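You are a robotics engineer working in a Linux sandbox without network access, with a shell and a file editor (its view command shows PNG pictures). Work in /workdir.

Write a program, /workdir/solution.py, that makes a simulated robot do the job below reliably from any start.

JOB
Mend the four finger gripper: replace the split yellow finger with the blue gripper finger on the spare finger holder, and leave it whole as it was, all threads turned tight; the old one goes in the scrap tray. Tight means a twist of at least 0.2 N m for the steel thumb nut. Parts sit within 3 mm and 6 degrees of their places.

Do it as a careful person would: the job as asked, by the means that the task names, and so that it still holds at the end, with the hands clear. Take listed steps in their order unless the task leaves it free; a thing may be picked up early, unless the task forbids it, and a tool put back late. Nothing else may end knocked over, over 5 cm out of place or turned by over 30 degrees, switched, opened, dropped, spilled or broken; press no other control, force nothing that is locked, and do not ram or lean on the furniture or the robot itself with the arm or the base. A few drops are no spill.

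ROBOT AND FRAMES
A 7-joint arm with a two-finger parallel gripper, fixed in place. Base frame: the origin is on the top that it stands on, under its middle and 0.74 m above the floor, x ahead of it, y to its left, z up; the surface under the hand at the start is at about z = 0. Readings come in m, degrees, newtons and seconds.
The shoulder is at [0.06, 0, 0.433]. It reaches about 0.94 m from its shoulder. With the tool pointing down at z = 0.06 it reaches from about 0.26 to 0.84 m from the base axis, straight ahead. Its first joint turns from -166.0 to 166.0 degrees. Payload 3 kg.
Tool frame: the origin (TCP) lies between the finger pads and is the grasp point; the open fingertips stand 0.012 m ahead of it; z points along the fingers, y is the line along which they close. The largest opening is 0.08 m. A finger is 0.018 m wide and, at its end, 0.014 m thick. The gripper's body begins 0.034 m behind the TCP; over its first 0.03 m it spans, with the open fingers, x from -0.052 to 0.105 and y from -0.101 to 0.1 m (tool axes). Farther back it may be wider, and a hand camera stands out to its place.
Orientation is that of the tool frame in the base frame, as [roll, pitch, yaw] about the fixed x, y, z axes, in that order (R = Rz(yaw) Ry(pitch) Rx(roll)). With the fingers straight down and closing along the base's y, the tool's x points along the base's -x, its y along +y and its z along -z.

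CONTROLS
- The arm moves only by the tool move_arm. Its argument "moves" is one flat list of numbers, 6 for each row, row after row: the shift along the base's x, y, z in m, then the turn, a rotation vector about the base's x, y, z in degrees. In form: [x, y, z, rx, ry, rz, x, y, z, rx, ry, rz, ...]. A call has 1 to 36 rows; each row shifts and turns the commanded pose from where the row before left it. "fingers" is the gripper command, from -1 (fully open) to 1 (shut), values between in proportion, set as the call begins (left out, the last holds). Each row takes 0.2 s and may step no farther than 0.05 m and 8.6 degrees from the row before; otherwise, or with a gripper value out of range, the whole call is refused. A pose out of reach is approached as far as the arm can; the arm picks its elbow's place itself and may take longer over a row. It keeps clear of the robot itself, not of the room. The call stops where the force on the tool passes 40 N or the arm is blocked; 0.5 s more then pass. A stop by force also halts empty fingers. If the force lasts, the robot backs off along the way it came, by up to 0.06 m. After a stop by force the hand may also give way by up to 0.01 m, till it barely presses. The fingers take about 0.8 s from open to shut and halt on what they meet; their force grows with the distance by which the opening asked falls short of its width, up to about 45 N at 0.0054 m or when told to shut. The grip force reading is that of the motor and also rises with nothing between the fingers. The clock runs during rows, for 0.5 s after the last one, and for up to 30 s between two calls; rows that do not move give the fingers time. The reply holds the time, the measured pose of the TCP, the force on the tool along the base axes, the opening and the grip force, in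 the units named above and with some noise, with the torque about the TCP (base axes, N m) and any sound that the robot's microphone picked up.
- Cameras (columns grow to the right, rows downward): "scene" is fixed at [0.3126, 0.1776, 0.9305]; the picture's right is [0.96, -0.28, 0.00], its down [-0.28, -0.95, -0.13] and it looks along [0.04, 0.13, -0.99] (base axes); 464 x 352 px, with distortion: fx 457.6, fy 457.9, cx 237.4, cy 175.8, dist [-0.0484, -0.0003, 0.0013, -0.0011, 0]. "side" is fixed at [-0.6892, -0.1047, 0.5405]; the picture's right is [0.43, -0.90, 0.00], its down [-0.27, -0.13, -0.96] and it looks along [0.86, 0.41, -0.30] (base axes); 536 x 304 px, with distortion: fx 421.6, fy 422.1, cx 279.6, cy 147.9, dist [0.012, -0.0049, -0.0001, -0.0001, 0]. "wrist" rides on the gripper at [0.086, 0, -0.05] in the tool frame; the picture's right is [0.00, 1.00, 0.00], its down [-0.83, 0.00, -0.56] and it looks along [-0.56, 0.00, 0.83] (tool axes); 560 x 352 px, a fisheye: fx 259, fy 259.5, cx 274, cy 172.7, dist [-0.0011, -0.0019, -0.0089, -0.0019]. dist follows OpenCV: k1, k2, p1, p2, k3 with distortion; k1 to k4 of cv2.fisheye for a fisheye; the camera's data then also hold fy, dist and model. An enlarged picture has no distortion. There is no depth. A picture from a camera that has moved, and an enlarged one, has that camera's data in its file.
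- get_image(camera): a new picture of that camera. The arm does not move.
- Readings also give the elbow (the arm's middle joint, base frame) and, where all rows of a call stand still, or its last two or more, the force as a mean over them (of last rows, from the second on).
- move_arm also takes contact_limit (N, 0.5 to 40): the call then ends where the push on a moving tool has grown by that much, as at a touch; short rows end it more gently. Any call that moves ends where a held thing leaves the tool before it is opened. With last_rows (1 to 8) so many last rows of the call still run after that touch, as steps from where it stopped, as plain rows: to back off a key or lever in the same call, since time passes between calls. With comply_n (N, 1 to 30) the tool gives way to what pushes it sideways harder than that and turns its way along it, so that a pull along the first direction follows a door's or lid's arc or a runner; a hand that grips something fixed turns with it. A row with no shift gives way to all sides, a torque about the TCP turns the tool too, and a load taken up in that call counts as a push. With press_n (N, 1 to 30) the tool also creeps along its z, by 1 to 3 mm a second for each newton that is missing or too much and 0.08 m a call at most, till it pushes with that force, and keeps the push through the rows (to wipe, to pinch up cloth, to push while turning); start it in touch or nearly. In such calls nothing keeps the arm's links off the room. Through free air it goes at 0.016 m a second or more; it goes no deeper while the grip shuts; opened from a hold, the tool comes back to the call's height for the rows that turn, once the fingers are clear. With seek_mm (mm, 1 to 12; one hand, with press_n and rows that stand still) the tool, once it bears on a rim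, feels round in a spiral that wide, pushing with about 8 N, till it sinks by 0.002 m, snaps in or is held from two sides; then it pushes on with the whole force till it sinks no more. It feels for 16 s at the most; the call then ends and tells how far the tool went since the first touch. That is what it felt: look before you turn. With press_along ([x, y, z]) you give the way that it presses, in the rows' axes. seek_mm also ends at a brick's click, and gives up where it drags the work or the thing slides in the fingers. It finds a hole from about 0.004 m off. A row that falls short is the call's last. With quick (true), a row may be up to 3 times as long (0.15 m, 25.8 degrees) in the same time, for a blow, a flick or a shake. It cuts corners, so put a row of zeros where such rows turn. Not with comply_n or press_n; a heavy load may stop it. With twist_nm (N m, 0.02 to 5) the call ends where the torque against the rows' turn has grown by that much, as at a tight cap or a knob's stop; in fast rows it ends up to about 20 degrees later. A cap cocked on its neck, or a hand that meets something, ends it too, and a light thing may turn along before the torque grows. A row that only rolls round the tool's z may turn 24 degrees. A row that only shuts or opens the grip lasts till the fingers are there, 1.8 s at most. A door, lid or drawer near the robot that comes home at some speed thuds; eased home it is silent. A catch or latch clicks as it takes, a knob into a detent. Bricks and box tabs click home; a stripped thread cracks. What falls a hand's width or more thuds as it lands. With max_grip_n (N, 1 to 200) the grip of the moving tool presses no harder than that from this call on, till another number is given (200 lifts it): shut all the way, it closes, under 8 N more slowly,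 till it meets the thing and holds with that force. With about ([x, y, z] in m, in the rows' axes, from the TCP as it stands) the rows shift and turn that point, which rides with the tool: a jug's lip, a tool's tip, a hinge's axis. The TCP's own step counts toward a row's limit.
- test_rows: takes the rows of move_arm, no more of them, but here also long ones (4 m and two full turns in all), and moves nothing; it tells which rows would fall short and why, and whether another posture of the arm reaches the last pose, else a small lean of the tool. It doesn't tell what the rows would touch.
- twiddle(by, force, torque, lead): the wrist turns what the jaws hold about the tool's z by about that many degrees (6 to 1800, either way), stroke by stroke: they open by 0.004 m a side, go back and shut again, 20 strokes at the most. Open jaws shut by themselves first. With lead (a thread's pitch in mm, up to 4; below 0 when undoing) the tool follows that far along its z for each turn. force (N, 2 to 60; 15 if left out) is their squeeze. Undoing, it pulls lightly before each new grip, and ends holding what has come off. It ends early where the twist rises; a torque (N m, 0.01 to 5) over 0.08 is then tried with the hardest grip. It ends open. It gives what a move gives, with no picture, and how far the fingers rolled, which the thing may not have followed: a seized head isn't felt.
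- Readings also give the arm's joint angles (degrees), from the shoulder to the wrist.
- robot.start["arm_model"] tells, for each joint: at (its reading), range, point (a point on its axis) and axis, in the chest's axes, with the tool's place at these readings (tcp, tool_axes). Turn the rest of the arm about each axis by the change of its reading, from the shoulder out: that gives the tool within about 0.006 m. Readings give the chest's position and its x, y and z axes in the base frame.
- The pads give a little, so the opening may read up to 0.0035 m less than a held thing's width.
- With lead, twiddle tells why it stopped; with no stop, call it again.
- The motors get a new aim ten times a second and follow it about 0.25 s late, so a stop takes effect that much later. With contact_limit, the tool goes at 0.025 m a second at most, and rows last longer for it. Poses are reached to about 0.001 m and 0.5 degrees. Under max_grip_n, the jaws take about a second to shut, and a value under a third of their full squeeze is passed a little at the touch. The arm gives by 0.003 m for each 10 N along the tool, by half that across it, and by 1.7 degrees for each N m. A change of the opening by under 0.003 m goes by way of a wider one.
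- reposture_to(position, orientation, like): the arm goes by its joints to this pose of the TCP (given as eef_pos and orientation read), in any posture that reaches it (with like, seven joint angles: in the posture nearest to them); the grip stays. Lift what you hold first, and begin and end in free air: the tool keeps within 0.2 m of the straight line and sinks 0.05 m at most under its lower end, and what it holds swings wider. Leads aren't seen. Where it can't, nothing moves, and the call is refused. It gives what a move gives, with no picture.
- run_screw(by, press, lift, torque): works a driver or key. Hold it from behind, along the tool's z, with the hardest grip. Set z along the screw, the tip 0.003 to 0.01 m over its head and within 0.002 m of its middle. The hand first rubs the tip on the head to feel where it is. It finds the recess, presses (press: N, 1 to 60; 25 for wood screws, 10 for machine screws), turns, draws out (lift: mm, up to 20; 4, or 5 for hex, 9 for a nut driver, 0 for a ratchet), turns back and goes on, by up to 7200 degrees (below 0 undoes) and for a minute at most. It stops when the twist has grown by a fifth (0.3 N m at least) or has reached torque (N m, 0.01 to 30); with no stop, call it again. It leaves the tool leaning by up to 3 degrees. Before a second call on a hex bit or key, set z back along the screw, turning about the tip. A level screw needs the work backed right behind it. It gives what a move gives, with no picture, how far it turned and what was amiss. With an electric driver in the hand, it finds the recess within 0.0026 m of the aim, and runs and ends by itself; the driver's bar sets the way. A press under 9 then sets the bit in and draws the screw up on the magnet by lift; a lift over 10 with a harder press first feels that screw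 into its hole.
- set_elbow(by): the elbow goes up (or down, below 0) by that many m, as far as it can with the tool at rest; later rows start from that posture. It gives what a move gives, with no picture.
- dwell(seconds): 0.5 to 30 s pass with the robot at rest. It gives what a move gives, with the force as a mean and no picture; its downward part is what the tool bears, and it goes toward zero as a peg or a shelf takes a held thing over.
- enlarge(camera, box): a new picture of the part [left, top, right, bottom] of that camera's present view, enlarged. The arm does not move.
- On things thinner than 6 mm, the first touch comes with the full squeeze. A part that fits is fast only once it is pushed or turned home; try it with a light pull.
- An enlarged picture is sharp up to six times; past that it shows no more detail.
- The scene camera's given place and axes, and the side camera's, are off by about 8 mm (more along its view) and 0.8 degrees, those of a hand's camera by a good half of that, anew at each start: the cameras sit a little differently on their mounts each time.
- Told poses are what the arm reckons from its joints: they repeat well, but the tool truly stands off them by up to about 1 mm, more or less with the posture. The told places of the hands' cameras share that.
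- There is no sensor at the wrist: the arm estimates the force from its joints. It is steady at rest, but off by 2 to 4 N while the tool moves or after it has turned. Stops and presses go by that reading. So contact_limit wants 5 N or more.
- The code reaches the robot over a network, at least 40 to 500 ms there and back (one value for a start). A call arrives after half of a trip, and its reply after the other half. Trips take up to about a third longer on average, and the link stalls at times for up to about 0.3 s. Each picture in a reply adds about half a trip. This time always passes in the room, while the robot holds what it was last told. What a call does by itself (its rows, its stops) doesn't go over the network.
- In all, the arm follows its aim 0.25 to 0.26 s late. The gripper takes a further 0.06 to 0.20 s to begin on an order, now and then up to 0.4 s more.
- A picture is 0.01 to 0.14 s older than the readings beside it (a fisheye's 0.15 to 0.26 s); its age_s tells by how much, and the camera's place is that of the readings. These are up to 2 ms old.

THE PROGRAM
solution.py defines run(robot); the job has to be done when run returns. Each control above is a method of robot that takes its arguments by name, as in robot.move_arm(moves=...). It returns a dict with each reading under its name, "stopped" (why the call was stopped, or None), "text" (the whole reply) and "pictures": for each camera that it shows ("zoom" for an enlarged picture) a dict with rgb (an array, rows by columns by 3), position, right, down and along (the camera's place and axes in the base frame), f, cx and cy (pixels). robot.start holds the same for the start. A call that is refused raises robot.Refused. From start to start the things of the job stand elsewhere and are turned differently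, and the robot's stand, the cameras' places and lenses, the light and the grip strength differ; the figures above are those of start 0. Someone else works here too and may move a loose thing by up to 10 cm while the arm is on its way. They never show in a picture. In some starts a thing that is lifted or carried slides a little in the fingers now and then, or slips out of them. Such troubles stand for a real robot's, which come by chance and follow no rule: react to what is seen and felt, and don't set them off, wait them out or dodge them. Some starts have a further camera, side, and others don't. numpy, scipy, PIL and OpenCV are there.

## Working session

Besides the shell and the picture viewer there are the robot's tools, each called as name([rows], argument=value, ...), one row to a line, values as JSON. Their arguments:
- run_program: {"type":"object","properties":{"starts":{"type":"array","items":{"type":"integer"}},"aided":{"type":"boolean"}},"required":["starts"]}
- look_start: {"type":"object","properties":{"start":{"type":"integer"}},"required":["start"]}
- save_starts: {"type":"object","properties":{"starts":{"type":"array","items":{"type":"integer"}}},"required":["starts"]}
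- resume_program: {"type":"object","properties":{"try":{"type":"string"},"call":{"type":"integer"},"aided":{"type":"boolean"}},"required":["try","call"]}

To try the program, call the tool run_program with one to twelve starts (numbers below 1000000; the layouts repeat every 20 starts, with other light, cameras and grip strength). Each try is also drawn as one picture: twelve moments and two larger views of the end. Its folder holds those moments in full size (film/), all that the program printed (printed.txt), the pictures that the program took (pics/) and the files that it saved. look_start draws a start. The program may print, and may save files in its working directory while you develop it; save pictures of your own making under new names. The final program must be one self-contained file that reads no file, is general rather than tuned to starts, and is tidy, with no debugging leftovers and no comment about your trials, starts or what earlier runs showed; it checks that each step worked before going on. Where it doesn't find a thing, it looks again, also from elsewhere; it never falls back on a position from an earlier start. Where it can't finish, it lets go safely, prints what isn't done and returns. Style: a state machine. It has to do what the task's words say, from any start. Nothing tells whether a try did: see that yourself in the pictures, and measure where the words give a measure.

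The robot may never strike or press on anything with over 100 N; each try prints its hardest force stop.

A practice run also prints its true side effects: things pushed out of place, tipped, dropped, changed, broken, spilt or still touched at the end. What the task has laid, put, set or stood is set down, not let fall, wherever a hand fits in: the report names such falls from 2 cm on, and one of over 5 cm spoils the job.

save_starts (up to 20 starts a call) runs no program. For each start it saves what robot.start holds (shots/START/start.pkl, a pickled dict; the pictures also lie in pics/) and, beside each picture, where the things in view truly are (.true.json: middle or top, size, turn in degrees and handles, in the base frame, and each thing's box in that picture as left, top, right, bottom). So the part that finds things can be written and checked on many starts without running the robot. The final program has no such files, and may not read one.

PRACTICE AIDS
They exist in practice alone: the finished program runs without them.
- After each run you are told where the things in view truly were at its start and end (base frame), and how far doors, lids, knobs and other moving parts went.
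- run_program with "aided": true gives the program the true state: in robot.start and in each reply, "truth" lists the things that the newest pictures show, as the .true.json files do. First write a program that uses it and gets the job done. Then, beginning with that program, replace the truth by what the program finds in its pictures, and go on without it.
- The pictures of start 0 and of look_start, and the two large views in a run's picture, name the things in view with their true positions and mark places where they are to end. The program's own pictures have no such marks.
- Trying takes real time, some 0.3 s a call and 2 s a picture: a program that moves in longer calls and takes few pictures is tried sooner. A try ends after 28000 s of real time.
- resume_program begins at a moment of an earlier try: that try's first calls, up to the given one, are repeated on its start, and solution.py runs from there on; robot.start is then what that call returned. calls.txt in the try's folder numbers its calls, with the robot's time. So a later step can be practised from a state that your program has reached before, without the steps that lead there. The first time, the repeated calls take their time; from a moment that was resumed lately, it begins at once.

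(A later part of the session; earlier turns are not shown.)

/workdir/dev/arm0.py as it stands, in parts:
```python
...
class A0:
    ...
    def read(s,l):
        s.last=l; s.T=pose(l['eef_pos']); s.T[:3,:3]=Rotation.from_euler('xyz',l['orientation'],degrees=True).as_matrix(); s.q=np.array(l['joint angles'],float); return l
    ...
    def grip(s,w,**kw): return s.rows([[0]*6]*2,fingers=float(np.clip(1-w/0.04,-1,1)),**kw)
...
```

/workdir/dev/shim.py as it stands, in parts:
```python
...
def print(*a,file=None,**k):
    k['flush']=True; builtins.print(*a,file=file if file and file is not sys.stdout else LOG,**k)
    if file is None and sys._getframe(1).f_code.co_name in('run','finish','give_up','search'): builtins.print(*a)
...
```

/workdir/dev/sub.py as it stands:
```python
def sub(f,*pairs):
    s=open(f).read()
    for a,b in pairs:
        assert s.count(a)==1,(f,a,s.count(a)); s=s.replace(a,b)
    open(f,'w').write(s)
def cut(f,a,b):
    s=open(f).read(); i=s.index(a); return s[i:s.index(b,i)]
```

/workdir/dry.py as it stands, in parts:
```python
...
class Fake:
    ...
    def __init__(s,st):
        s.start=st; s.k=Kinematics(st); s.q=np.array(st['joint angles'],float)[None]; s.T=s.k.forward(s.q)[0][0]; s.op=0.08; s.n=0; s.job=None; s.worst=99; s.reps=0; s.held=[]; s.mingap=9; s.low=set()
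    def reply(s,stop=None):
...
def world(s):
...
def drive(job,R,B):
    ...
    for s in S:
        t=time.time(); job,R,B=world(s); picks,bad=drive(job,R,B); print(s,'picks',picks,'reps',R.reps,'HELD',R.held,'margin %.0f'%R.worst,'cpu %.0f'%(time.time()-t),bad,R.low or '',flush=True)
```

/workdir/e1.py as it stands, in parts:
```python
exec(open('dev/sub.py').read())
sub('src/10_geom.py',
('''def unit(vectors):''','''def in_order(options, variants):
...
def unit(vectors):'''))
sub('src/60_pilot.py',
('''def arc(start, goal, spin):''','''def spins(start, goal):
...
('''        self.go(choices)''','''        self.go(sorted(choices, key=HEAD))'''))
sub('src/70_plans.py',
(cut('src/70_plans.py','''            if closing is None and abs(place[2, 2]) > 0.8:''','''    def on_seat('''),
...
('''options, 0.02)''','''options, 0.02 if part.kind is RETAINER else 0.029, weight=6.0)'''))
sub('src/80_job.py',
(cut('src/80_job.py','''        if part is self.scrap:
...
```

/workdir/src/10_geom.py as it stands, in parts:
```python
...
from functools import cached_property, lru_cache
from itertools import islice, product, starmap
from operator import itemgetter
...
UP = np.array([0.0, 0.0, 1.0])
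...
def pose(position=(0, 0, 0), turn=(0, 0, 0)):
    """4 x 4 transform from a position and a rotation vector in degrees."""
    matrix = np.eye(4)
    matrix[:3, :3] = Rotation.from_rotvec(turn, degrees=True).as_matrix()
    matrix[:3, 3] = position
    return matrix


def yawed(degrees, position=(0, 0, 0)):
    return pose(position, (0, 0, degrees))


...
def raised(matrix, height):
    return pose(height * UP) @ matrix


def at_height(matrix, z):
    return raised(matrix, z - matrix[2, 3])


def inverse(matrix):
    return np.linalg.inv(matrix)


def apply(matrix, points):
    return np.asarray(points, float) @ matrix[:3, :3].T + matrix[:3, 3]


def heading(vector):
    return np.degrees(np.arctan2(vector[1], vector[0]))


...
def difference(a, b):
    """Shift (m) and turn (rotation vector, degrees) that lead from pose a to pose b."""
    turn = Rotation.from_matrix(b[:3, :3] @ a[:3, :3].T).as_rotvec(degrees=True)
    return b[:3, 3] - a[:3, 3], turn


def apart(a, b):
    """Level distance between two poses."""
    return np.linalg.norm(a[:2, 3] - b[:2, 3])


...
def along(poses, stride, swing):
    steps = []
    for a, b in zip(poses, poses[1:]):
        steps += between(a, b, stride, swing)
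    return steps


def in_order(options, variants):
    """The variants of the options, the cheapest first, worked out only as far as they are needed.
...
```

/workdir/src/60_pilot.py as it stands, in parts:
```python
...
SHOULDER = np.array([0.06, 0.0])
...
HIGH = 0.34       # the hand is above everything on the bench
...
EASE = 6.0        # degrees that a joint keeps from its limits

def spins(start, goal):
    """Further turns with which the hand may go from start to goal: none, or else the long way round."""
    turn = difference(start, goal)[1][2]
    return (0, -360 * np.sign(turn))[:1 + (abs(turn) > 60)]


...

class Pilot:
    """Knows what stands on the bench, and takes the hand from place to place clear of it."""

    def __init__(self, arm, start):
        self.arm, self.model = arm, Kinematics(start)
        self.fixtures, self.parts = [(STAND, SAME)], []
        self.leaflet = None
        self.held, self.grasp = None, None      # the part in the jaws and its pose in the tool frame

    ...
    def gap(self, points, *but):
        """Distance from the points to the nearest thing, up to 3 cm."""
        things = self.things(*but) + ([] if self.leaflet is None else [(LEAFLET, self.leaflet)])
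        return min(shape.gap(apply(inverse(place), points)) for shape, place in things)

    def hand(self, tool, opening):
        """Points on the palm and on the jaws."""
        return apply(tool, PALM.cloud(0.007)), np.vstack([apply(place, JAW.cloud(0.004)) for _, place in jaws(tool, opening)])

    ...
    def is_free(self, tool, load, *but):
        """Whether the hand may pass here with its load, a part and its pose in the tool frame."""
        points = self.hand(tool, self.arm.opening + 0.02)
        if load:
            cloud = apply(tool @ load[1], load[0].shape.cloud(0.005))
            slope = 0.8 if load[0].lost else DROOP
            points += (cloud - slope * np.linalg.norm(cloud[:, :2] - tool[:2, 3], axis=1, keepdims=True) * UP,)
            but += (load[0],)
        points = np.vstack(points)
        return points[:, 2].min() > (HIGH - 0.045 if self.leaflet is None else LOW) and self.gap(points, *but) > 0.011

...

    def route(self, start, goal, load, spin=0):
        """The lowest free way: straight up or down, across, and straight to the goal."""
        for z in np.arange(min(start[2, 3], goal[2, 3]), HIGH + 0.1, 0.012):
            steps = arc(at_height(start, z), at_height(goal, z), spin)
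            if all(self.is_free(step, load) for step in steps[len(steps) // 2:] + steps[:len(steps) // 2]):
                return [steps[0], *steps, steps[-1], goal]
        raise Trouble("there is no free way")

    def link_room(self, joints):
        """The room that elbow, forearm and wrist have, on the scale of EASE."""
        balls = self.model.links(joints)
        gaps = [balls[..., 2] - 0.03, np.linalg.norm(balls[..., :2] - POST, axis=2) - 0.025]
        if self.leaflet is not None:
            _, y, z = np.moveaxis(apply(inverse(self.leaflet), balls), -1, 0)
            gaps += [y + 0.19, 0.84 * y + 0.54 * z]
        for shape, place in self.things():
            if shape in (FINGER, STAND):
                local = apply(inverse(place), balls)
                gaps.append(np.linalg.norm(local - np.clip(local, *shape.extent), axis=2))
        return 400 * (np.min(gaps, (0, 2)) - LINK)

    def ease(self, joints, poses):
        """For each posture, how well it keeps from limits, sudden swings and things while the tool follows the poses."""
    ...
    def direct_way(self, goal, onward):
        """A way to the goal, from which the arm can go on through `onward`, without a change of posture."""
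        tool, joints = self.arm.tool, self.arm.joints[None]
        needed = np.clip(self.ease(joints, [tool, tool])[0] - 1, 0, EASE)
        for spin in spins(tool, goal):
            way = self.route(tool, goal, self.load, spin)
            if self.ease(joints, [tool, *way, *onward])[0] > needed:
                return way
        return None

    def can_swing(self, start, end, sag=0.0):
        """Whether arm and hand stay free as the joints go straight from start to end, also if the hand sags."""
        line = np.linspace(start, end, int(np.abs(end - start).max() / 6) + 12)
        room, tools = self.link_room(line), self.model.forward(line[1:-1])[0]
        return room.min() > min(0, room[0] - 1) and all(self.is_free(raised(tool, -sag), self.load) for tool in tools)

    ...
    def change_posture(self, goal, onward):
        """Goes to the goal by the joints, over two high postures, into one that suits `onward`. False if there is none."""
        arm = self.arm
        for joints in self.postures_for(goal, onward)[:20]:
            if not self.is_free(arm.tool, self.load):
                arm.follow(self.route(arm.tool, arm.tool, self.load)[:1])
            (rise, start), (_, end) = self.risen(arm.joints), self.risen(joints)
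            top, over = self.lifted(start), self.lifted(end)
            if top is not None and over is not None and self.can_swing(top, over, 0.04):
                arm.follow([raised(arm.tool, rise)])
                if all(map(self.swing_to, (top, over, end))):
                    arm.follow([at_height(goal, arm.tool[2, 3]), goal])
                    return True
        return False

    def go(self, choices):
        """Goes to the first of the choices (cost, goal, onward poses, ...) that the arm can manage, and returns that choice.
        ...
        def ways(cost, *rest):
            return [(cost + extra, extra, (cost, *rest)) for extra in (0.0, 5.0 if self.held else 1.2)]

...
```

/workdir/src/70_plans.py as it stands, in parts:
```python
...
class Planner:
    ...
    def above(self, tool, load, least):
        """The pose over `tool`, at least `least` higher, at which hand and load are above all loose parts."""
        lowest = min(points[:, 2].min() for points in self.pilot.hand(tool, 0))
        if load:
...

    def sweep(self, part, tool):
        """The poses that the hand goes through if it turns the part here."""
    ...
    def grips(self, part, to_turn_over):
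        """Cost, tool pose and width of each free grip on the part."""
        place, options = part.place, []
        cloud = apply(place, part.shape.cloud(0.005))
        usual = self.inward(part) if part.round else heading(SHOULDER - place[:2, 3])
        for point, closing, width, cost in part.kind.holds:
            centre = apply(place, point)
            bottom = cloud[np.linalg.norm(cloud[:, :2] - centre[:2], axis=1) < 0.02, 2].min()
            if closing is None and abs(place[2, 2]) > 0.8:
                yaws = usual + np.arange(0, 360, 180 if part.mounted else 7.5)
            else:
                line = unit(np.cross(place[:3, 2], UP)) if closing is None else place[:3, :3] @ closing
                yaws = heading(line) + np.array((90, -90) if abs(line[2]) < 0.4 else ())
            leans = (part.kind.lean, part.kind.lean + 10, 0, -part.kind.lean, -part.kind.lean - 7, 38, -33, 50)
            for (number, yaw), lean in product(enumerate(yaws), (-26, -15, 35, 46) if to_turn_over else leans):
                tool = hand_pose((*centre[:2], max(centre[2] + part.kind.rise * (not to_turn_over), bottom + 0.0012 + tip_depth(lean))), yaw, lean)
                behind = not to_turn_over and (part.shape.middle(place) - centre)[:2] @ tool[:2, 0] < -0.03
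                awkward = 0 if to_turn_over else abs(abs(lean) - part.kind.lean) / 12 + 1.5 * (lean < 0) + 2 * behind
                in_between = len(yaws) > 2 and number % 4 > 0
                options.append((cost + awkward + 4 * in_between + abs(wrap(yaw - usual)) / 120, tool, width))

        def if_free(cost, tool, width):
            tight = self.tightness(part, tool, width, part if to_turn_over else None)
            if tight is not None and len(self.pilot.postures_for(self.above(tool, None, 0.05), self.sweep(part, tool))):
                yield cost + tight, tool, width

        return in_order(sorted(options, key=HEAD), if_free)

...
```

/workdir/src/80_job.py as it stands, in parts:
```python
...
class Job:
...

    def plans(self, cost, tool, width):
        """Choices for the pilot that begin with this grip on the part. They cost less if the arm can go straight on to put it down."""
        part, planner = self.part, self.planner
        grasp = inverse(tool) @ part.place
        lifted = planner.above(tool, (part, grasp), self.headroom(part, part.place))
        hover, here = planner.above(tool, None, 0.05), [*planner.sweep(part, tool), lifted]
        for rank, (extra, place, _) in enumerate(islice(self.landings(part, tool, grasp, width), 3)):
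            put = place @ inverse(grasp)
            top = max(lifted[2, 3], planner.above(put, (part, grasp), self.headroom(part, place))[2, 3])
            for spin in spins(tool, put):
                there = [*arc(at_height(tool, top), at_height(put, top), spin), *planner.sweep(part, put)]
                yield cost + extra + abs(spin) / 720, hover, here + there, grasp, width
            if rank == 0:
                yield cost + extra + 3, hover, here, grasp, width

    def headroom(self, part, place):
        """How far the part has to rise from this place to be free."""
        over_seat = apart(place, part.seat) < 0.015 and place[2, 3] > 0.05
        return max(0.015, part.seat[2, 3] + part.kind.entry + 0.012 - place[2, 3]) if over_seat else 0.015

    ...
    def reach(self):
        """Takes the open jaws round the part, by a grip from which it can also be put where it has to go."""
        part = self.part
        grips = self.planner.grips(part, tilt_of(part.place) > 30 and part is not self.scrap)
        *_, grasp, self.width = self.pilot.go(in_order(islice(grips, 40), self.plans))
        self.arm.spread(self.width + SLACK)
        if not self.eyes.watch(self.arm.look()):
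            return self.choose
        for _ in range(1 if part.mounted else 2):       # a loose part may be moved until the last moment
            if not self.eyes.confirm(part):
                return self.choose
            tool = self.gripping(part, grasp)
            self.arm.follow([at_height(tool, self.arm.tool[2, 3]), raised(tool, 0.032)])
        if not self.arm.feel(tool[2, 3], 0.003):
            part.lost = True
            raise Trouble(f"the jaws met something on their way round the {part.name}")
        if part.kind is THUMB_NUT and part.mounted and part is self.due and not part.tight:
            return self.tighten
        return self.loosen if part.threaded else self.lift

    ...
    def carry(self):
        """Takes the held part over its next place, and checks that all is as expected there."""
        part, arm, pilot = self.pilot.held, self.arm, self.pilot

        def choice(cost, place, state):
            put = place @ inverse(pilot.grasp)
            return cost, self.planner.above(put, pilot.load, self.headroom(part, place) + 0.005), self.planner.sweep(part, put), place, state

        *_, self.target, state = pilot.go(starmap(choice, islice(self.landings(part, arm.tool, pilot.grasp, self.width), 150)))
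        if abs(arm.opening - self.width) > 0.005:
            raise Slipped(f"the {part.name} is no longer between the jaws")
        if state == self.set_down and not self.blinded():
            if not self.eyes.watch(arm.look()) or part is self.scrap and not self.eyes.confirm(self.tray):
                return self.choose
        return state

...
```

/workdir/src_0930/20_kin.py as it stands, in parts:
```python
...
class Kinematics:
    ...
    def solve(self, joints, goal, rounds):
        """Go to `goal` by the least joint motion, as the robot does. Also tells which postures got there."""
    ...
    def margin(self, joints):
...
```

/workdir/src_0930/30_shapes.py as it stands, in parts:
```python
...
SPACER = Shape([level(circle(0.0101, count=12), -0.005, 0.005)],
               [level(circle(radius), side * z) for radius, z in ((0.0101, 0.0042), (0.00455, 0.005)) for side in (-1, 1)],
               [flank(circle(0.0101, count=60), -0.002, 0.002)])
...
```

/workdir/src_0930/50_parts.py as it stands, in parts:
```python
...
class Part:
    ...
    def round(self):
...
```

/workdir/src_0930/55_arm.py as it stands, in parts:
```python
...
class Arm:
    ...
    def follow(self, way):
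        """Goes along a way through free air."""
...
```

```bash
cd /workdir && cat > t62.py <<'EOF'
exec(open('dry.py').read().split("if __name__")[0]); V=True
job,R,B=world(int(sys.argv[1])); p=job.pilot; want=sys.argv[2]
class Stop(Exception): pass
def trace(joints,poses):
    worst=(99,); S=along(poses,0.02,6.5)
    for i,step in enumerate(S):
        moved,reached=p.model.solve(joints,step,3)
        for n,v in (('margin j%d'%(1+np.argmin(np.minimum(moved-p.model.low,p.model.high-moved))),p.model.margin(moved)[0]),('reach',99 if reached[0] else -99),('swing',25-np.abs(moved-joints).max()),('link',p.link_room(moved)[0])):
            if v<worst[0]: worst=(round(v,1),n,'%d/%d'%(i,len(S)),(inverse(B)@step)[:3,3].round(3),moved[0].round())
        joints=moved
        if worst[0]<-5: break
    return worst
dw=Pilot.direct_way; N=[0]
def dbg(self,goal,onward):
    w=dw(self,goal,onward)
    if self.held and self.held.name==want and w is None:
        T=inverse(B)@goal; way=self.route(self.arm.tool,goal,self.load,0)
        if N[0]==0: print('at',self.arm.joints.round())
        print('  ',T[:3,3].round(3),'yaw %.0f'%heading(T[:3,0]),'z %.3f'%way[1][2,3],trace(self.arm.joints[None],[self.arm.tool,*way,*onward])); N[0]+=1
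        if N[0]>24: raise Stop
    return w
Pilot.direct_way=dbg
try: drive(job,R,B)
except Stop: pass
EOF
python3 t62.py 3 "near thumb nut" > o1.txt & python3 t62.py 1 "near spacer" > o2.txt; wait; cat o1.txt o2.txt
```

```text
reach  far thumb nut        uv [0.068 0.    0.108] yaw -180 lean  14  j [ 48.  26.  -8. 141.   5.  28.  -9.] 4.4s
carry  far thumb nut        uv [ 0.16  -0.02   0.137] yaw -150 lean  14  j [ 47.  30.  -8. 125.  -7.  37. -29.] 0.5s
reach  near thumb nut       uv [-0.068  0.     0.107] yaw    0 lean  14  j [ 89.  25. -35. 158. 139.  17.  54.] 3.7s
at [104.  22. -48. 162. 130.  16.  66.]
   [ 0.14  -0.08   0.136] yaw 90 z 0.204 (-99, 'reach', '5/31', array([-0.057, -0.004,  0.204]), array([129., -17., -78., 168.,  94., -17.,  82.]))
   [ 0.16  -0.08   0.136] yaw -60 z 0.204 (-99, 'reach', '6/33', array([-0.043, -0.008,  0.204]), array([141., -11., -87., 165.,  97., -15.,  97.]))
   [ 0.16  -0.08   0.136] yaw 90 z 0.204 (-99, 'reach', '5/33', array([-0.057, -0.003,  0.204]), array([129., -14., -77., 167., 100., -14.,  77.]))
   [ 0.1   -0.1    0.136] yaw -60 z 0.204 (-99, 'reach', '6/30', array([-0.042, -0.013,  0.204]), array([142., -10., -89., 165.,  98., -15.,  98.]))
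   [0.24  0.1   0.136] yaw 0 z 0.204 (np.float64(-6.2), 'margin j1', '14/40', array([0.078, 0.037, 0.204]), array([ 170.,  -37., -111.,  138.,  102.,  -37.,   74.]))
   [0.24  0.12  0.136] yaw 0 z 0.204 (np.float64(-6.2), 'margin j1', '14/40', array([0.07 , 0.042, 0.204]), array([ 170.,  -36., -111.,  140.,  102.,  -36.,   76.]))
   [ 0.16  -0.08   0.136] yaw -90 z 0.204 (-99, 'reach', '6/33', array([-0.045, -0.007,  0.204]), array([144.,  -7., -89., 164., 101., -12.,  98.]))
   [0.26  0.1   0.136] yaw 0 z 0.204 (np.float64(-6.5), 'margin j1', '15/41', array([0.084, 0.036, 0.204]), array([ 170.,  -39., -112.,  137.,  102.,  -37.,   73.]))
   [0.26  0.12  0.136] yaw 0 z 0.204 (np.float64(-5.4), 'margin j1', '14/42', array([0.069, 0.038, 0.204]), array([ 169.,  -36., -111.,  141.,  102.,  -35.,   76.]))
   [0.24  0.1   0.136] yaw -30 z 0.204 (-99, 'reach', '6/40', array([-0.043,  0.005,  0.204]), array([140., -12., -84., 166.,  95., -15.,  95.]))
   [0.24  0.1   0.136] yaw 30 z 0.204 (np.float64(-6.6), 'margin j6', '15/40', array([0.096, 0.043, 0.204]), array([ 167.,  -45., -108.,  133.,  104.,  -40.,   49.]))
   [0.22  0.1   0.136] yaw 0 z 0.204 (np.float64(-7.1), 'margin j1', '14/38', array([0.08 , 0.041, 0.204]), array([ 171.,  -38., -111.,  138.,  102.,  -37.,   75.]))
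   [ 0.12  -0.1    0.136] yaw -60 z 0.204 (-99, 'reach', '6/31', array([-0.043, -0.011,  0.204]), array([141., -11., -88., 165.,  97., -15.,  98.]))
   [0.22  0.12  0.136] yaw 0 z 0.204 (np.float64(-7.1), 'margin j1', '14/39', array([0.071, 0.046, 0.204]), array([ 171.,  -36., -111.,  140.,  102.,  -36.,   77.]))
   [0.24  0.14  0.136] yaw 0 z 0.204 (np.float64(-7.6), 'margin j1', '14/41', array([0.071, 0.049, 0.204]), array([ 172.,  -36., -111.,  140.,  102.,  -36.,   77.]))
   [0.26  0.1   0.136] yaw -30 z 0.204 (-99, 'reach', '6/41', array([-0.045,  0.004,  0.204]), array([138., -12., -83., 166.,  96., -15.,  94.]))
   [0.26  0.1   0.136] yaw 30 z 0.204 (np.float64(-5.2), 'margin j6', '15/41', array([0.084, 0.036, 0.204]), array([ 165.,  -43., -108.,  136.,  104.,  -38.,   52.]))
   [0.2   0.1   0.136] yaw 0 z 0.204 (np.float64(-5.4), 'margin j1', '13/37', array([0.064, 0.04 , 0.204]), array([ 169.,  -35., -110.,  142.,  102.,  -35.,   77.]))
   [0.26  0.14  0.136] yaw 0 z 0.204 (np.float64(-6.7), 'margin j1', '14/43', array([0.07 , 0.044, 0.204]), array([ 171.,  -36., -111.,  140.,  102.,  -36.,   77.]))
   [0.22  0.1   0.136] yaw -30 z 0.204 (-99, 'reach', '6/38', array([-0.043,  0.005,  0.204]), array([140., -12., -85., 166.,  96., -15.,  95.]))
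   [0.24  0.12  0.136] yaw -30 z 0.204 (-99, 'reach', '6/40', array([-0.044,  0.006,  0.204]), array([139., -11., -83., 166.,  96., -14.,  95.]))
   [0.22  0.1   0.136] yaw 30 z 0.204 (np.float64(-6.9), 'margin j6', '15/38', array([0.098, 0.048, 0.204]), array([ 168.,  -46., -108.,  133.,  105.,  -40.,   48.]))
   [0.28  0.1   0.136] yaw 0 z 0.204 (np.float64(-5.8), 'margin j1', '15/43', array([0.083, 0.032, 0.204]), array([ 170.,  -38., -111.,  137.,  102.,  -37.,   73.]))
   [0.24  0.12  0.136] yaw 30 z 0.204 (np.float64(-5.4), 'margin j6', '15/40', array([0.086, 0.048, 0.204]), array([ 167.,  -43., -108.,  136.,  104.,  -38.,   52.]))
   [ 0.14  -0.1    0.136] yaw -60 z 0.204 (-99, 'reach', '6/33', array([-0.043, -0.01 ,  0.204]), array([141., -11., -88., 165.,  97., -15.,  97.]))
reach  far thumb nut        uv [0.068 0.    0.107] yaw -180 lean  14  j [ 48.  26.  -7. 141.   5.  28.  -8.] 3.5s
carry  far thumb nut        uv [ 0.16  -0.06   0.136] yaw -180 lean  14  j [ 44.  31. -10. 122.   4.  41. -13.] 0.4s
reach  near thumb nut       uv [-0.068  0.     0.107] yaw   -0 lean  14  j [ -18.   26.   35.  156. -146.   13.  -67.] 3.3s
carry  near thumb nut       uv [-0.1   -0.1    0.136] yaw  -90 lean  14  j [ -51.   18.   54.  164. -102.   25.  -34.] 6.7s
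reach  near spacer          uv [-0.068  0.     0.095] yaw    0 lean  17  j [ -16.   29.   34.  156. -156.   16.  -57.] 7.8s
at [ -18.   20.   38.  158. -154.   10.  -55.]
   [ 0.12  -0.1    0.134] yaw -60 z 0.202 (-99, 'reach', '3/31', array([-0.068,  0.   ,  0.202]), array([ -53.,    4.,   83.,  158., -169.,   -6.,  -27.]))
   [ 0.1   -0.1    0.134] yaw -60 z 0.202 (-99, 'reach', '3/30', array([-0.068,  0.   ,  0.202]), array([ -53.,    4.,   83.,  158., -169.,   -6.,  -27.]))
   [ 0.12  -0.1    0.134] yaw 90 z 0.202 (-99, 'reach', '3/32', array([-0.068,  0.   ,  0.202]), array([ -53.,    4.,   83.,  158., -169.,   -6.,  -27.]))
   [0.3   0.1   0.134] yaw -0 z 0.202 (-99, 'reach', '3/45', array([-0.068,  0.   ,  0.202]), array([ -53.,    4.,   83.,  158., -169.,   -6.,  -27.]))
   [0.32  0.1   0.134] yaw -0 z 0.202 (-99, 'reach', '3/46', array([-0.068,  0.   ,  0.202]), array([ -53.,    4.,   83.,  158., -169.,   -6.,  -27.]))
   [ 0.1   -0.1    0.134] yaw 90 z 0.202 (-99, 'reach', '3/32', array([-0.068,  0.   ,  0.202]), array([ -53.,    4.,   83.,  158., -169.,   -6.,  -27.]))
   [0.34  0.1   0.134] yaw -0 z 0.202 (-99, 'reach', '3/48', array([-0.068,  0.   ,  0.202]), array([ -53.,    4.,   83.,  158., -169.,   -6.,  -27.]))
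   [0.3   0.12  0.134] yaw -0 z 0.202 (-99, 'reach', '3/45', array([-0.068,  0.   ,  0.202]), array([ -53.,    4.,   83.,  158., -169.,   -6.,  -27.]))
   [0.3   0.1   0.134] yaw 30 z 0.202 (-99, 'reach', '3/45', array([-0.068,  0.   ,  0.202]), array([ -53.,    4.,   83.,  158., -169.,   -6.,  -27.]))
   [0.32  0.12  0.134] yaw -0 z 0.202 (-99, 'reach', '3/46', array([-0.068,  0.   ,  0.202]), array([ -53.,    4.,   83.,  158., -169.,   -6.,  -27.]))
   [0.3   0.1   0.134] yaw -60 z 0.202 (-99, 'reach', '3/45', array([-0.068,  0.   ,  0.202]), array([ -53.,    4.,   83.,  158., -169.,   -6.,  -27.]))
   [0.3   0.1   0.134] yaw -30 z 0.202 (-99, 'reach', '3/45', array([-0.068,  0.   ,  0.202]), array([ -53.,    4.,   83.,  158., -169.,   -6.,  -27.]))
   [0.3   0.16  0.134] yaw -0 z 0.202 (-99, 'reach', '3/46', array([-0.068,  0.   ,  0.202]), array([ -53.,    4.,   83.,  158., -169.,   -6.,  -27.]))
   [0.34  0.12  0.134] yaw -0 z 0.202 (-99, 'reach', '3/48', array([-0.068,  0.   ,  0.202]), array([ -53.,    4.,   83.,  158., -169.,   -6.,  -27.]))
   [0.32  0.1   0.134] yaw -60 z 0.202 (-99, 'reach', '3/46', array([-0.068,  0.   ,  0.202]), array([ -53.,    4.,   83.,  158., -169.,   -6.,  -27.]))
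   [0.32  0.1   0.134] yaw -30 z 0.202 (-99, 'reach', '3/46', array([-0.068,  0.   ,  0.202]), array([ -53.,    4.,   83.,  158., -169.,   -6.,  -27.]))
   [0.32  0.1   0.134] yaw 30 z 0.202 (-99, 'reach', '3/46', array([-0.068,  0.   ,  0.202]), array([ -53.,    4.,   83.,  158., -169.,   -6.,  -27.]))
   [0.3   0.14  0.134] yaw -30 z 0.202 (-99, 'reach', '3/45', array([-0.068,  0.   ,  0.202]), array([ -53.,    4.,   83.,  158., -169.,   -6.,  -27.]))
   [0.3   0.14  0.134] yaw -0 z 0.202 (-99, 'reach', '3/45', array([-0.068,  0.   ,  0.202]), array([ -53.,    4.,   83.,  158., -169.,   -6.,  -27.]))
   [0.32  0.16  0.134] yaw -0 z 0.202 (-99, 'reach', '3/48', array([-0.068,  0.   ,  0.202]), array([ -53.,    4.,   83.,  158., -169.,   -6.,  -27.]))
   [0.34  0.1   0.134] yaw -60 z 0.202 (-99, 'reach', '3/48', array([-0.068,  0.   ,  0.202]), array([ -53.,    4.,   83.,  158., -169.,   -6.,  -27.]))
   [0.34  0.1   0.134] yaw -30 z 0.202 (-99, 'reach', '3/48', array([-0.068,  0.   ,  0.202]), array([ -53.,    4.,   83.,  158., -169.,   -6.,  -27.]))
   [0.34  0.1   0.134] yaw 30 z 0.202 (-99, 'reach', '3/48', array([-0.068,  0.   ,  0.202]), array([ -53.,    4.,   83.,  158., -169.,   -6.,  -27.]))
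   [0.36  0.1   0.134] yaw -0 z 0.202 (-99, 'reach', '3/49', array([-0.068,  0.   ,  0.202]), array([ -53.,    4.,   83.,  158., -169.,   -6.,  -27.]))
   [0.3   0.12  0.134] yaw -60 z 0.202 (-99, 'reach', '3/45', array([-0.068,  0.   ,  0.202]), array([ -53.,    4.,   83.,  158., -169.,   -6.,  -27.]))
```

```bash
cd /workdir && cat > e2.py <<'EOF'
exec(open('dev/sub.py').read())
sub('src/60_pilot.py',
(cut('src/60_pilot.py','''def spins(start, goal):''','''class Pilot:'''),
'''def arc(start, goal, spin, bulge):
    """Poses from start to goal that go round the robot, turning by a further `spin` degrees and bulging to the left."""
    first, last = (complex(*(end[:2, 3] - SHOULDER)) for end in (start, goal))
    turn = difference(start, goal)[1]
    count = int(max(np.hypot(apart(start, goal), 2 * bulge) / 0.013, np.linalg.norm(turn + spin * UP) / 6)) + 1
    steps = []
    for share in np.arange(count + 1) / count:
        point = first * (last / first) ** np.sin(share * np.pi / 2) ** 2
        point += 1j * np.exp(1j * np.angle(last - first)) * bulge * np.sin(share * np.pi)
        step = yawed(spin * share) @ pose(turn=turn * share) @ start
        step[:2, 3] = SHOULDER + (point.real, point.imag)
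        steps.append(step)
    return steps


'''),
('''self.hand(tool, self.arm.opening + 0.02)''','''self.hand(tool, 0.05 if load else self.arm.opening + 0.02)'''),
(cut('src/60_pilot.py','''    def route(self''','''    def link_room'''),
'''    def routes(self, start, goal, load):
        """Free ways, the lowest first: straight up or down, across or round what is between, and straight to the goal.

        After them come those on which the hand turns the long way round.
        """
        turn = difference(start, goal)[1][2]
        for spin in (0, -360 * np.sign(turn))[:1 + (abs(turn) > 60)]:
            arcs = {bulge: arc(start, goal, spin, bulge) for bulge in (0, 0.1, -0.1)[:3 if apart(start, goal) > 0.1 else 1]}
            for z, bulge in product(np.arange(min(start[2, 3], goal[2, 3]), HIGH + 0.1, 0.012), list(arcs)):
                steps = [at_height(step, z) for step in arcs.get(bulge, ())]
                if steps and all(self.is_free(step, load) for first in (3, 1, 2, 0) for step in steps[first::4]):
                    del arcs[bulge]
                    yield [steps[0], *steps, steps[-1], goal]

'''),
(cut('src/60_pilot.py','''        needed = np.clip(self.ease''','''    def can_swing'''),
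'''        needed = np.clip(self.ease(joints, [tool, tool])[0] - 1, 0, EASE / 2 if self.held else EASE)
        return next((way for way in self.routes(tool, goal, self.load) if self.ease(joints, [tool, *way, *onward])[0] > needed), None)

'''),
('''            if not self.is_free(arm.tool, self.load):
                arm.follow(self.route(arm.tool, arm.tool, self.load)[:1])
''','''            if not self.is_free(arm.tool, self.load):
                arm.follow(next(self.routes(arm.tool, arm.tool, self.load), [arm.tool])[:1])
'''))
sub('src/80_job.py',
(cut('src/80_job.py','''    def plans(self''','''    def headroom'''),
'''    def errands(self, cost, tool, width):
        """The cheapest places to put the part from this grip. It costs more to leave that open."""
        grasp = inverse(tool) @ self.part.place
        landings = list(islice(self.landings(self.part, tool, grasp, width), 3))
        return [(cost + extra, tool, grasp, width, place) for extra, place, *_ in landings + [(first[0] + 3, None) for first in landings[:1]]]

    def plans(self, cost, tool, grasp, width, place):
        """Choices for the pilot that begin with this grip on the part, and from which the arm can go straight on to the place."""
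        part, planner = self.part, self.planner
        here, ways = [*planner.sweep(part, tool), self.over(part, part.place, grasp)], [[]]
        if place is not None:
            routes = self.pilot.routes(here[-1], self.over(part, place, grasp), (part, grasp))
            ways = [way + planner.sweep(part, place @ inverse(grasp)) for way in routes]
        return [(cost + 0.3 * rank, planner.above(tool, None, 0.05), here + way, grasp, width) for rank, way in enumerate(ways)]

    def over(self, part, place, grasp):
        """The tool's pose at which the part, so gripped, is free above the place."""
        return self.planner.above(place @ inverse(grasp), (part, grasp), self.headroom(part, place) + 0.005)

'''),
('''in_order(islice(grips, 40), self.plans)''','''in_order(in_order(islice(grips, 40), self.errands), self.plans)'''),
(cut('src/80_job.py','''        part, arm, pilot = self.pilot.held, self.arm, self.pilot

        def choice''','''        if abs(arm.opening - self.width) > 0.005:'''),
'''        part, arm, grasp = self.pilot.held, self.arm, self.pilot.grasp
        *_, self.target, state = self.pilot.go((cost, self.over(part, place, grasp), self.planner.sweep(part, place @ inverse(grasp)), place, state)
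                                               for cost, place, state in islice(self.landings(part, arm.tool, grasp, self.width), 60))
'''))
sub('src/10_geom.py',('islice, product, starmap','islice, product'))
sub('dry.py',("""            s.T=N
""","""            s.T=N
            if p and p.round: s.top=max(s.top,N[2,3])
"""),('s.reps=0;','s.reps=0; s.top=0;'),("""'HELD',R.held,""","""'HELD',R.held,'top %.2f'%R.top,"""))
EOF
python3 e2.py; export OMP_NUM_THREADS=1 OPENBLAS_NUM_THREADS=1; python3 dry.py 1 > o1.txt 2>&1 & python3 dry.py 3 > o2.txt 2>&1; wait; cat o1.txt o2.txt
```

```text
reach  far thumb nut        uv [0.068 0.    0.107] yaw -180 lean  14  j [ 48.  26.  -7. 141.   5.  28.  -8.] 3.5s
carry  far thumb nut        uv [ 0.16  -0.06   0.136] yaw -180 lean  14  j [ 44.  31.  -9. 122.   4.  41. -13.] 0.4s
reach  near thumb nut       uv [-0.068  0.     0.107] yaw   -0 lean  14  j [ -18.   26.   35.  156. -146.   13.  -67.] 9.1s
carry  near thumb nut       uv [ 0.12  -0.1    0.136] yaw  -60 lean  14  j [-19.  35.  42. 135. -82.  29. -73.] 0.6s
reach  near spacer          uv [-0.068  0.     0.095] yaw    0 lean  17  j [ -35.   36.   45.  158. -145.   22.  -78.] 7.4s
carry  near spacer          uv [0.3   0.1   0.134] yaw    0 lean  17  j [   2.   58.   48.  107.  -81.   35. -125.] 0.8s
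reach  far spacer           uv [0.068 0.    0.095] yaw -180 lean  17  j [ -3.  37.  37. 135. -42.  40.  24.] 14.3s
carry  far spacer           uv [0.16  0.02  0.134] yaw  150 lean  17  j [  0.  40.  39. 122. -25.  46.  42.] 0.6s
reach  retainer plate       uv [0.064 0.    0.086] yaw  180 lean   7  j [ -1.  35.  31. 141. -52.  24.  32.] 1.7s
carry  retainer plate       uv [0.204 0.12  0.157] yaw  180 lean   7  j [ 11.  40.  42. 117. -38.  44.  32.] 0.2s
reach  split yellow finger  uv [-0.02   0.024  0.145] yaw -180 lean  20  j [-15.  21.  50. 153. -32.  38.  20.] 5.7s
carry  split yellow finger  uv [ 0.29  -0.021  0.198] yaw -180 lean  20  j [ 10.  53.  40.  84. -32.  77.  12.] 0.3s
reach  spare blue finger    uv [-0.028  0.153  0.079] yaw -137 lean  20  j [ 13.  39.  43. 145. -62.  43.  24.] 3.3s
carry  spare blue finger    uv [-0.02   0.024  0.198] yaw  180 lean  20  j [-38.  10.  77. 155. -17.  44.  10.] 0.2s
reach  retainer plate       uv [0.204 0.12  0.014] yaw  180 lean   7  j [ 18.  59.  32. 108. -51.  37.  39.] 1.1s
carry  retainer plate       uv [0.064 0.    0.219] yaw  180 lean   7  j [-34.  14.  70. 148. -24.  36.  12.] 0.3s
reach  far spacer           uv [0.16  0.02  0.015] yaw  150 lean  17  j [  5.  57.  32. 113. -38.  39.  47.] 3.9s
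carry  far spacer           uv [0.068 0.    0.135] yaw -180 lean  17  j [-12.  33.  47. 137. -40.  45.  23.] 0.2s
reach  near spacer          uv [0.3   0.1   0.015] yaw    0 lean  17  j [   8.   73.   42.   96.  -93.   32. -119.] 4.5s
carry  near spacer          uv [-0.068  0.     0.135] yaw    0 lean  17  j [ -42.   26.   53.  162. -139.   16.  -80.] 0.5s
reach  near thumb nut       uv [ 0.12  -0.1    0.017] yaw  -60 lean  14  j [ -12.   54.   32.  123. -102.   31.  -59.] 1.7s
carry  near thumb nut       uv [-0.068 -0.     0.137] yaw   -0 lean  14  j [ -37.   23.   49.  161. -132.   13.  -85.] 0.3s
reach  far thumb nut        uv [ 0.16  -0.06   0.017] yaw  180 lean  14  j [-111.  -57.  149.  112.   43.   40.  -37.] 2.2s
carry  far thumb nut        uv [0.068 0.    0.137] yaw  180 lean  14  j [-90. -30. 136. 140.  36.  38. -30.] 0.3s
Done: the spare finger is in, both nuts are tight and the split finger is in the scrap tray.
1 picks 12 reps 14 HELD [] top 0.16 margin 5 cpu 66 [] 
reach  far thumb nut        uv [0.068 0.    0.108] yaw -180 lean  14  j [ 48.  26.  -7. 141.   5.  28.  -8.] 4.8s
carry  far thumb nut        uv [ 0.16  -0.02   0.137] yaw -150 lean  14  j [ 47.  30.  -7. 125.  -7.  37. -28.] 0.5s
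reach  near thumb nut       uv [-0.068  0.     0.107] yaw    0 lean  14  j [ 89.  25. -35. 158. 139.  17.  54.] 11.7s
carry  near thumb nut       uv [ 0.14  -0.08   0.136] yaw   90 lean  14  j [ 80.  42. -50. 127.  67.  50.  26.] 0.7s
reach  near spacer          uv [-0.068 -0.     0.095] yaw   -0 lean  17  j [ 92.  29. -38. 158. 145.  22.  50.] 20.3s
carry  near spacer          uv [0.22  0.1   0.134] yaw   -0 lean  17  j [ 37.  47.  25.  99. 132. -27.  49.] 0.5s
reach  far spacer           uv [0.068 0.    0.095] yaw  180 lean  17  j [ 39.  28.   0. 138.  -4.  31.  -2.] 22.0s
carry  far spacer           uv [0.16  0.04  0.134] yaw  150 lean  17  j [ 41.  31.   2. 123.  10.  42.  19.] 0.5s
reach  retainer plate       uv [0.064 0.    0.086] yaw  180 lean   7  j [ 39.  28.  -0. 145.  -3.  14.  -3.] 1.3s
carry  retainer plate       uv [0.104 0.14  0.157] yaw  180 lean   7  j [ 49.  20.   7. 139.  -3.  28.  13.] 0.2s
reach  split yellow finger  uv [-0.02   0.024  0.145] yaw  180 lean  10  j [ 39.  10.   2. 161.  -3.  19.  -1.] 0.8s
carry  split yellow finger  uv [ 0.29  -0.021  0.198] yaw  180 lean  10  j [37. 38.  3. 97. -3. 55. -3.] 0.3s
reach  spare blue finger    uv [-0.074 -0.083  0.079] yaw  151 lean -17  j [  79.   36.  -37.  154.  148.   21. -114.] 9.1s
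carry  spare blue finger    uv [-0.02   0.024  0.198] yaw -180 lean -17  j [  86.    4.  -28.  159.  118.   -2. -105.] 0.7s
reach  retainer plate       uv [0.104 0.14  0.014] yaw -180 lean   7  j [ 80.  47. -16. 127.  46.  20. -22.] 1.0s
carry  retainer plate       uv [ 0.064 -0.     0.219] yaw -180 lean   7  j [ 93.   7. -52. 149.   9.  34. -12.] 0.2s
reach  far spacer           uv [0.16  0.04  0.015] yaw -180 lean  17  j [ 73.  54. -25. 112.  36.  41. -23.] 2.1s
carry  far spacer           uv [0.068 0.    0.135] yaw -180 lean  17  j [ 82.  28. -38. 139.  27.  39. -24.] 0.3s
reach  near spacer          uv [0.22  0.1   0.015] yaw   30 lean  17  j [ 84.  58. -27. 110.  98.  24.  82.] 6.9s
carry  near spacer          uv [-0.068 -0.     0.135] yaw    0 lean  17  j [110.  23. -53. 163. 136.  19.  61.] 0.3s
reach  near thumb nut       uv [ 0.14  -0.08   0.017] yaw   90 lean  14  j [ 76.  62. -43. 117.  85.  51.  17.] 3.0s
carry  near thumb nut       uv [-0.068  0.     0.137] yaw    0 lean  14  j [115.  24. -56. 163. 126.  19.  73.] 0.3s
reach  far thumb nut        uv [ 0.16  -0.02   0.017] yaw -150 lean  14  j [ 71.  53. -27. 116.  32.  31. -53.] 2.9s
carry  far thumb nut        uv [0.068 0.    0.137] yaw -180 lean  14  j [ 87.  29. -42. 140.  33.  37. -29.] 0.2s
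Done: the spare finger is in, both nuts are tight and the split finger is in the scrap tray.
3 picks 12 reps 66 HELD ['spare blue finger'] top 0.15 margin 4 cpu 93 [] 
```

```bash
cd /workdir && sed -i 's/5.0 if self.held else 1.2/5.0 if self.held else 0.6/' src/60_pilot.py && cat > t63.py <<'EOF'
exec(open('dry.py').read().split("if __name__")[0]); V=False
job,R,B=world(int(sys.argv[1])); p=job.pilot; pl=job.planner
job.tray.lost=True; job.parts[1].lost=True; job.parts[1].place=job.tray.place=None
for q in job.parts[6:]: q.lost=True; q.place=None
part=job.parts[7]; part.lost=False
print('leaflet',(inverse(B)@p.leaflet)[:2,3],heading((inverse(B)@p.leaflet)[:3,0]))
for v in np.arange(0.08,-0.135,-0.01):
    row=''
    for u in np.arange(-0.16,0.161,0.02):
        part.place=B@pose((u,v,0.005))
        if p.gap(apply(raised(part.place,0.001),SPACER.vertices),part)<0: row+='  #'; continue
        g=next(pl.grips(part,False),None)
        row+='  .' if g is None else '%3d'%round(np.degrees(np.arcsin(g[1][2,0])))
    print('%5.2f'%v,row,flush=True)
EOF
export OMP_NUM_THREADS=1 OPENBLAS_NUM_THREADS=1; timeout 550 python3 t63.py 2 > o1.txt 2>&1 & timeout 550 python3 t63.py 6 > o2.txt 2>&1; wait; cat o1.txt o2.txt
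```

```text
leaflet [ 0.   -0.13] -5.81353709964777e-16
 0.08  17 17 17 27 38 27-24 38-24-24-24 27-17-17 17 17 17
 0.07  17 17 17 27 27 38 50  . 50  . 50 27-17-17 17 17 17
 0.06  17 17 17 27 27 50  .  .  .  .  . 50 27-17 17 17 17
 0.05  17 17 17 27 38  .  #  #  #  #  #  . 38 27-17-17 17
 0.04  17 17 27 38  .  .  #  #  #  #  #  .  . 38-17 17 17
 0.03  17 17 27 50  .  .  #  #  #  #  #  .  . 50 27 17 17
 0.02  17 17 38  .  .  .  #  #  #  #  #  .  . 50 38 17 17
 0.01  17 17 38  .  .  .  #  #  #  #  #  .  .  . 38 17 17
 0.00  17 27 38  .  .  .  #  #  #  #  #  .  .  . 38 27 17
-0.01  17 17 38  .  .  .  #  #  #  #  #  .  .  . 38 17 17
-0.02  17 17 27 50  .  .  #  #  #  #  #  .  . 50 38 17 17
-0.03  17 17 27 17  .  .  #  #  #  #  #  .  . 17 27 17 17
-0.04  17 17 27 38  .  .  #  #  #  #  #  .  . 38-17 17 17
-0.05  17 17 17 27 27  .  #  #  #  #  #  . 27 27 17-17 17
-0.06  17 17 17 27 27 27  .  .  .  .  . 27 27 27 17 17 17
-0.07  17 17 17 27 27 27 27  .  .  . 27 27 27 27 17 17 17
-0.08  17 17 17  .  .  .  .  .  .  .  .  .  .  . 17 17 17
-0.09  17 17 17 17 17  .  .  .  .  .  .  . 17 17 17 17 17
-0.10  27 17 17  .  .  .  .  .  .  .  .  .  .  .  .  0  0
-0.11  27 27  0  0  .  .  .  .  .  .  .  .  .  .  .  0  0
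-0.12 -17-17-17  .  .  .  .  .  .  .  .  .  .  .  .  .  .
-0.13   #  #  #  #  #  #  #  #  #  #  #  #  #  #  #  #  #
leaflet [ 0.0362 -0.1454] 1.999999999999991
 0.08   . 50  0  0-17 27-24 38-24-24-24 27-17-17 17 17 17
 0.07   .  .  0  0-17 38 50  . 50  . 50 27-17-17 17 17 17
 0.06   .  0  .-17-17 27  .  .  .  .  . 50 27-17 17 17 17
 0.05   .  0  .  . 27  .  #  #  #  #  #  . 38 27-17-17 17
 0.04 -17  .  .  .  .  .  #  #  #  #  #  .  . 38-17 17 17
 0.03   .  0  . 17  .  .  #  #  #  #  #  .  . 50 27 17 17
 0.02   0  0  .  .  .  .  #  #  #  #  #  .  . 50 38 17 17
 0.01   0 17  .  .  .  .  #  #  #  #  #  .  .  . 38 17 17
 0.00   0 17  .  .  .  .  #  #  #  #  #  .  .  . 38 27 17
-0.01  17 17  .  .  .  .  #  #  #  #  #  .  .  . 38 17 17
-0.02  17 17 38 50  .  .  #  #  #  #  #  .  . 50 38 17 17
-0.03  17 17 27 17  .  .  #  #  #  #  #  .  . 17 27 17 17
-0.04  17 17 27 38  .  .  #  #  #  #  #  .  . 38-17 17 17
-0.05  17 17 17 27 38  .  #  #  #  #  #  . 38 27-17-17 17
-0.06  17 17 17 27 27 27  .  .  .  .  . 27 27 27 17 17 17
-0.07  17 17 17 27 27 27 27  .  .  . 27 27 27 27 17 17 17
-0.08  17 17 17 27 27 27 27 27  . 27 27 27 27 27 17 17 17
-0.09  17 17 17 17 27 27 27 27  .  . 17 27 17 17 17 17 17
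-0.10  17 17 17 17 17 17 17  .  .  . 17 17 17 17 17 17 17
-0.11  17 17 17 17 17 17  .  .  .  .  .  .  .  . 17 17 27
-0.12  17 17 17 27  0  .  .  .  .  .  .  .  .  .  .  0  0
-0.13  27 27 27 27  0  0  .  .  .  .  .  .  .  .  .  .  .
```

```bash
cd /workdir && grep -l "left the tool" runs/*/moves.txt | while read f; do echo $f; grep "left the tool" $f | cut -c1-260; done; ls runs | tr '\n' ' '
```

```text
runs/026_start2/moves.txt
272 723.1 move_arm 36 {'contact_limit': 12} [0.4374, 0.463, 0.0742] [179.4, -14.7, 75.1] F [0.8, 0.0, 0.0] T [0.04, 0.19, 0.06] op 0.0 0.1 j [12.2, 53.6, 31.2, 113.2, -68.0, 15.8, -159.8] stopped in row 9: the held thing left the tool; the commanded pose is  
runs/027_start2/moves.txt
443 1102.1 move_arm 8 {'contact_limit': 10} [0.4455, 0.3258, 0.1103] [179.9, -26.2, -134.6] F [0.3, -0.8, 1.1] T [0.18, 0.29, -0.28] op 0.0 32.5 j [38.3, 38.0, 2.5, 113.2, -4.4, 55.1, -1.5] stopped in row 8: the held thing left the tool; the commanded pose is 
runs/037_start2/moves.txt
476 1167.3 move_arm 20 {} [0.3541, 0.4316, 0.2219] [179.8, -7.1, -134.7] F [-0.1, 0.8, -2.0] T [0.1, 0.05, -0.08] op 0.0 32.0 j [66.5, 18.2, -11.0, 127.7, 7.4, 41.6, 4.8] stopped in row 10: the held thing left the tool; the commanded pose is ['heard: thud, thu
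runs/040_start8/moves.txt
512 908.3 move_arm 25 {} [0.4715, 0.3487, 0.1385] [-179.9, -27.0, 165.1] F [-0.3, -1.4, 0.9] T [-0.04, -0.05, -0.16] op 0.0 12.3 j [66.8, 42.0, -34.1, 111.1, 49.2, 63.8, 16.6] stopped in row 13: the held thing left the tool; the commanded pose is ['heard: thud
runs/047_start201/moves.txt
301 625.2 reposture_to 0 {'position': [0.4984729779186823, 0.17820774081361612, 0.38163258794310395], 'orientation': [-163.07415504040577, 19.391057561133938, -130.30545895888568]} [0.4979, 0.1784, 0.3814] [-162.9, 19.4, -130.1] F [1.2, 2.2, 0.3] T [-0.36, -0.
runs/047_start212/moves.txt
579 1077.4 move_arm 20 {} [0.3188, 0.3512, 0.2206] [-179.9, -0.3, -134.7] F [-0.2, -3.2, -0.1] T [0.19, 0.1, -0.07] op 0.0 24.7 j [59.5, 5.2, -5.7, 149.5, 1.0, 25.5, 7.6] stopped in row 13: the held thing left the tool; the commanded pose is ['heard: thud']
002_start8 003_start8 004_start18 005_start18 006_start18 007_start18 008_start0 009_start0 010_start18 011_start18 012_start18 013_start18 014_start18 015_start18 016_start18 017_start18 018_start1 019_start1 019_start3 020_start1 021_start1 022_start0 023_start2 024_start2 025_start2 026_start2 027_start2 028_start2 029_start2 030_start2 031_start2 032_start2 033_start2 034_start2 035_start2 036_start2 037_start2 038_start8 039_start8 040_start8 041_start8 042_start104 042_start111 042_start113 043_start104 044_start104 045_start104 046_start104 047_start200 047_start201 047_start202 047_start203 047_start205 047_start206 047_start207 047_start209 047_start210 047_start212 047_start218 047_start219 
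```

```bash
cd /workdir && cat > e3.py <<'EOF'
exec(open('dev/sub.py').read())
sub('src/70_plans.py',
('''            leans = (part.kind.lean, part.kind.lean + 10, 0, -part.kind.lean, -part.kind.lean - 7, 38, -33, 50)
''','''            leans = part.kind.lean + np.arange(-50, 41, 5)
'''))
EOF
python3 e3.py; cat t55.py; grep -n -A60 "^\[5[6-9][0-9].*reach retainer" runs/047_start200/printed.txt | head -90 | cut -c1-170
```

```text
exec(open('dev/ov.py').read())
ims=[]
def case(d,snap,n,name):
    j=SN(d+snap); p=next(p for p in j.parts if p.name==name); v=LV(d+'v%04d.pkl'%n); j.arm.tool=v.tool
    doubt=(0.0005, 0.0005, 0.003, 0.3, 0.3, 0) if p.mounted else (0.003,0.003,0,0,0,4)
    P,q=fit([(p.shape,SAME)],p.place,[v],doubt,j.pilot.things(p)); m=j.eyes.matcher(v,p); print(n,q,m(P),v.tool[:3,3])
    ims.append(draw(v,[(p.shape,P)],j.pilot.things(p),k=1))
    im=np.zeros(v.rgb.shape,np.uint8); im[m.colour]=(200,200,200); im[~m.judged]=(120,0,0); ims.append(im)
case('runs/047_start200/','s0584_reach',589,'retainer plate')
case('runs/047_start200/','s0584_reach',592,'retainer plate')
case('runs/047_start218/','s0164_reach',170,'near thumb nut')
for d,n in (('runs/047_start200/',632),('runs/047_start200/',635),('runs/047_start218/',177),('runs/047_start218/',180),('runs/047_start218/',37),('runs/047_start218/',40)): ims.append(LV(d+'v%04d.pkl'%n).rgb[...,::-1])
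ims=[cv2.resize(i,None,fx=0.7,fy=0.7) for i in ims]
H=max(i.shape[0] for i in ims); W=max(i.shape[1] for i in ims); ims=[cv2.copyMakeBorder(i,0,H-i.shape[0],0,W-i.shape[1],0) for i in ims]
while len(ims)%4: ims.append(ims[0]*0)
cv2.imwrite('v/a.png',np.vstack([np.hstack(ims[i:i+4]) for i in range(0,len(ims),4)]))
102:[566 t1027 cpu39] reach retainer plate 
103-   fit confirm [572] q 0.68 [-0.2  1.1  0. ] [-0.  -0.   0.1]
104-   fit confirm [575] q 0.57 [1.1 0.2 0. ] [-0. -0.  0.]
105-[575 t1045 cpu40] search  
106-   recognise retainer plate [581, 584] [205.3 424.6   4. ] 1.82 [207.1 428.6   4.5] yaw 45.7 tilt 0.1
107:[584 t1063 cpu43] reach retainer plate 
108-   fit confirm [589] q 0.64 [0.6 0.  0. ] [ 0. -0.  0.]
109-   fit confirm [592] q 0.50 [1.  0.4 0. ] [ 0.   0.  -0.1]
110-[592 t1078 cpu44] search  
111-   recognise retainer plate [598, 601] [204.5 424.8   4. ] 1.81 [206.9 428.6   4.4] yaw 45.6 tilt 0.2
112-[601 t1096 cpu46] reach retainer plate 
113-   fit confirm [606] q 0.63 [0.7 0.  0. ] [-0.   0.   0.2]
114-   fit confirm [609] q 0.44 [0.4 0.9 0. ] [ 0.  -0.  -0.3]
115-[609 t1111 cpu48] search  
116-   recognise retainer plate [615, 618] [204.5 424.8   4. ] 1.81 [206.9 428.7   4.6] yaw 45.7 tilt 0.1
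117-[618 t1130 cpu50] reach retainer plate 
118-   fit confirm [623] q 0.67 [ 0.7 -0.   0. ] [-0.   0.   0.1]
119-   fit confirm [626] q 0.54 [ 1.3 -0.2  0. ] [-0.   0.   0.2]
120-[626 t1145 cpu51] search  
121-   recognise retainer plate [632, 635] [205.  425.6   4. ] 0.37 [200.7 399.6   4. ] yaw 30.8 tilt 0.3
122-   recognise retainer plate [641, 644] [207.1 425.5   4. ] 0.46 [219.9 423.7   3.9] yaw 55.7 tilt 1.3
123-   swing [111. -18. -23. 147.  -6.  75.   5.] True
124-   swing [  91.  -31.   -5.  163.  145.  -26. -195.] True
125-   swing [  88.    9.   -4.  159.  156.  -30. -196.] True
126-   recognise retainer plate [675, 678] [148.7 151.5   4. ] 0.00 False
127-   swing [  73.  -37.    4.  167.  155.  -26. -195.] True
128-   swing [ 64. -18.   1. 148.   0.  75.  -1.] True
129-   swing [ 64. -18.   1. 148.   0.  75.  -1.] True
130-   recognise retainer plate [702, 705] [476.6 628.    4. ] 0.00 False
131-   swing [ 29. -19. -10. 148.  -3.  75.   2.] True
132-   swing [ 72. -26.  45. 162. 147. -20. -34.] True
133-   swing [ 65.  11.  47. 152. 157. -22. -33.] True
134-   recognise retainer plate [726, 729] [ 56.2 228.4   4. ] 0.68 [-26.5 259.2   4. ] yaw 21.1 tilt 0.3
135-   swing [ 61. -22.  44. 153. 157. -19.  -9.] True
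136-   swing [ 33.   4.  -3. 123.   0.  78.  -0.] True
137-   swing [ 33.   4.  -3. 123.   0.  78.  -0.] True
138-The retainer plate is nowhere to be found.
139-[748 t1348 cpu69] give_up retainer plate 
140-Not done: retainer plate, far spacer, near spacer, near thumb nut, far thumb nut
```

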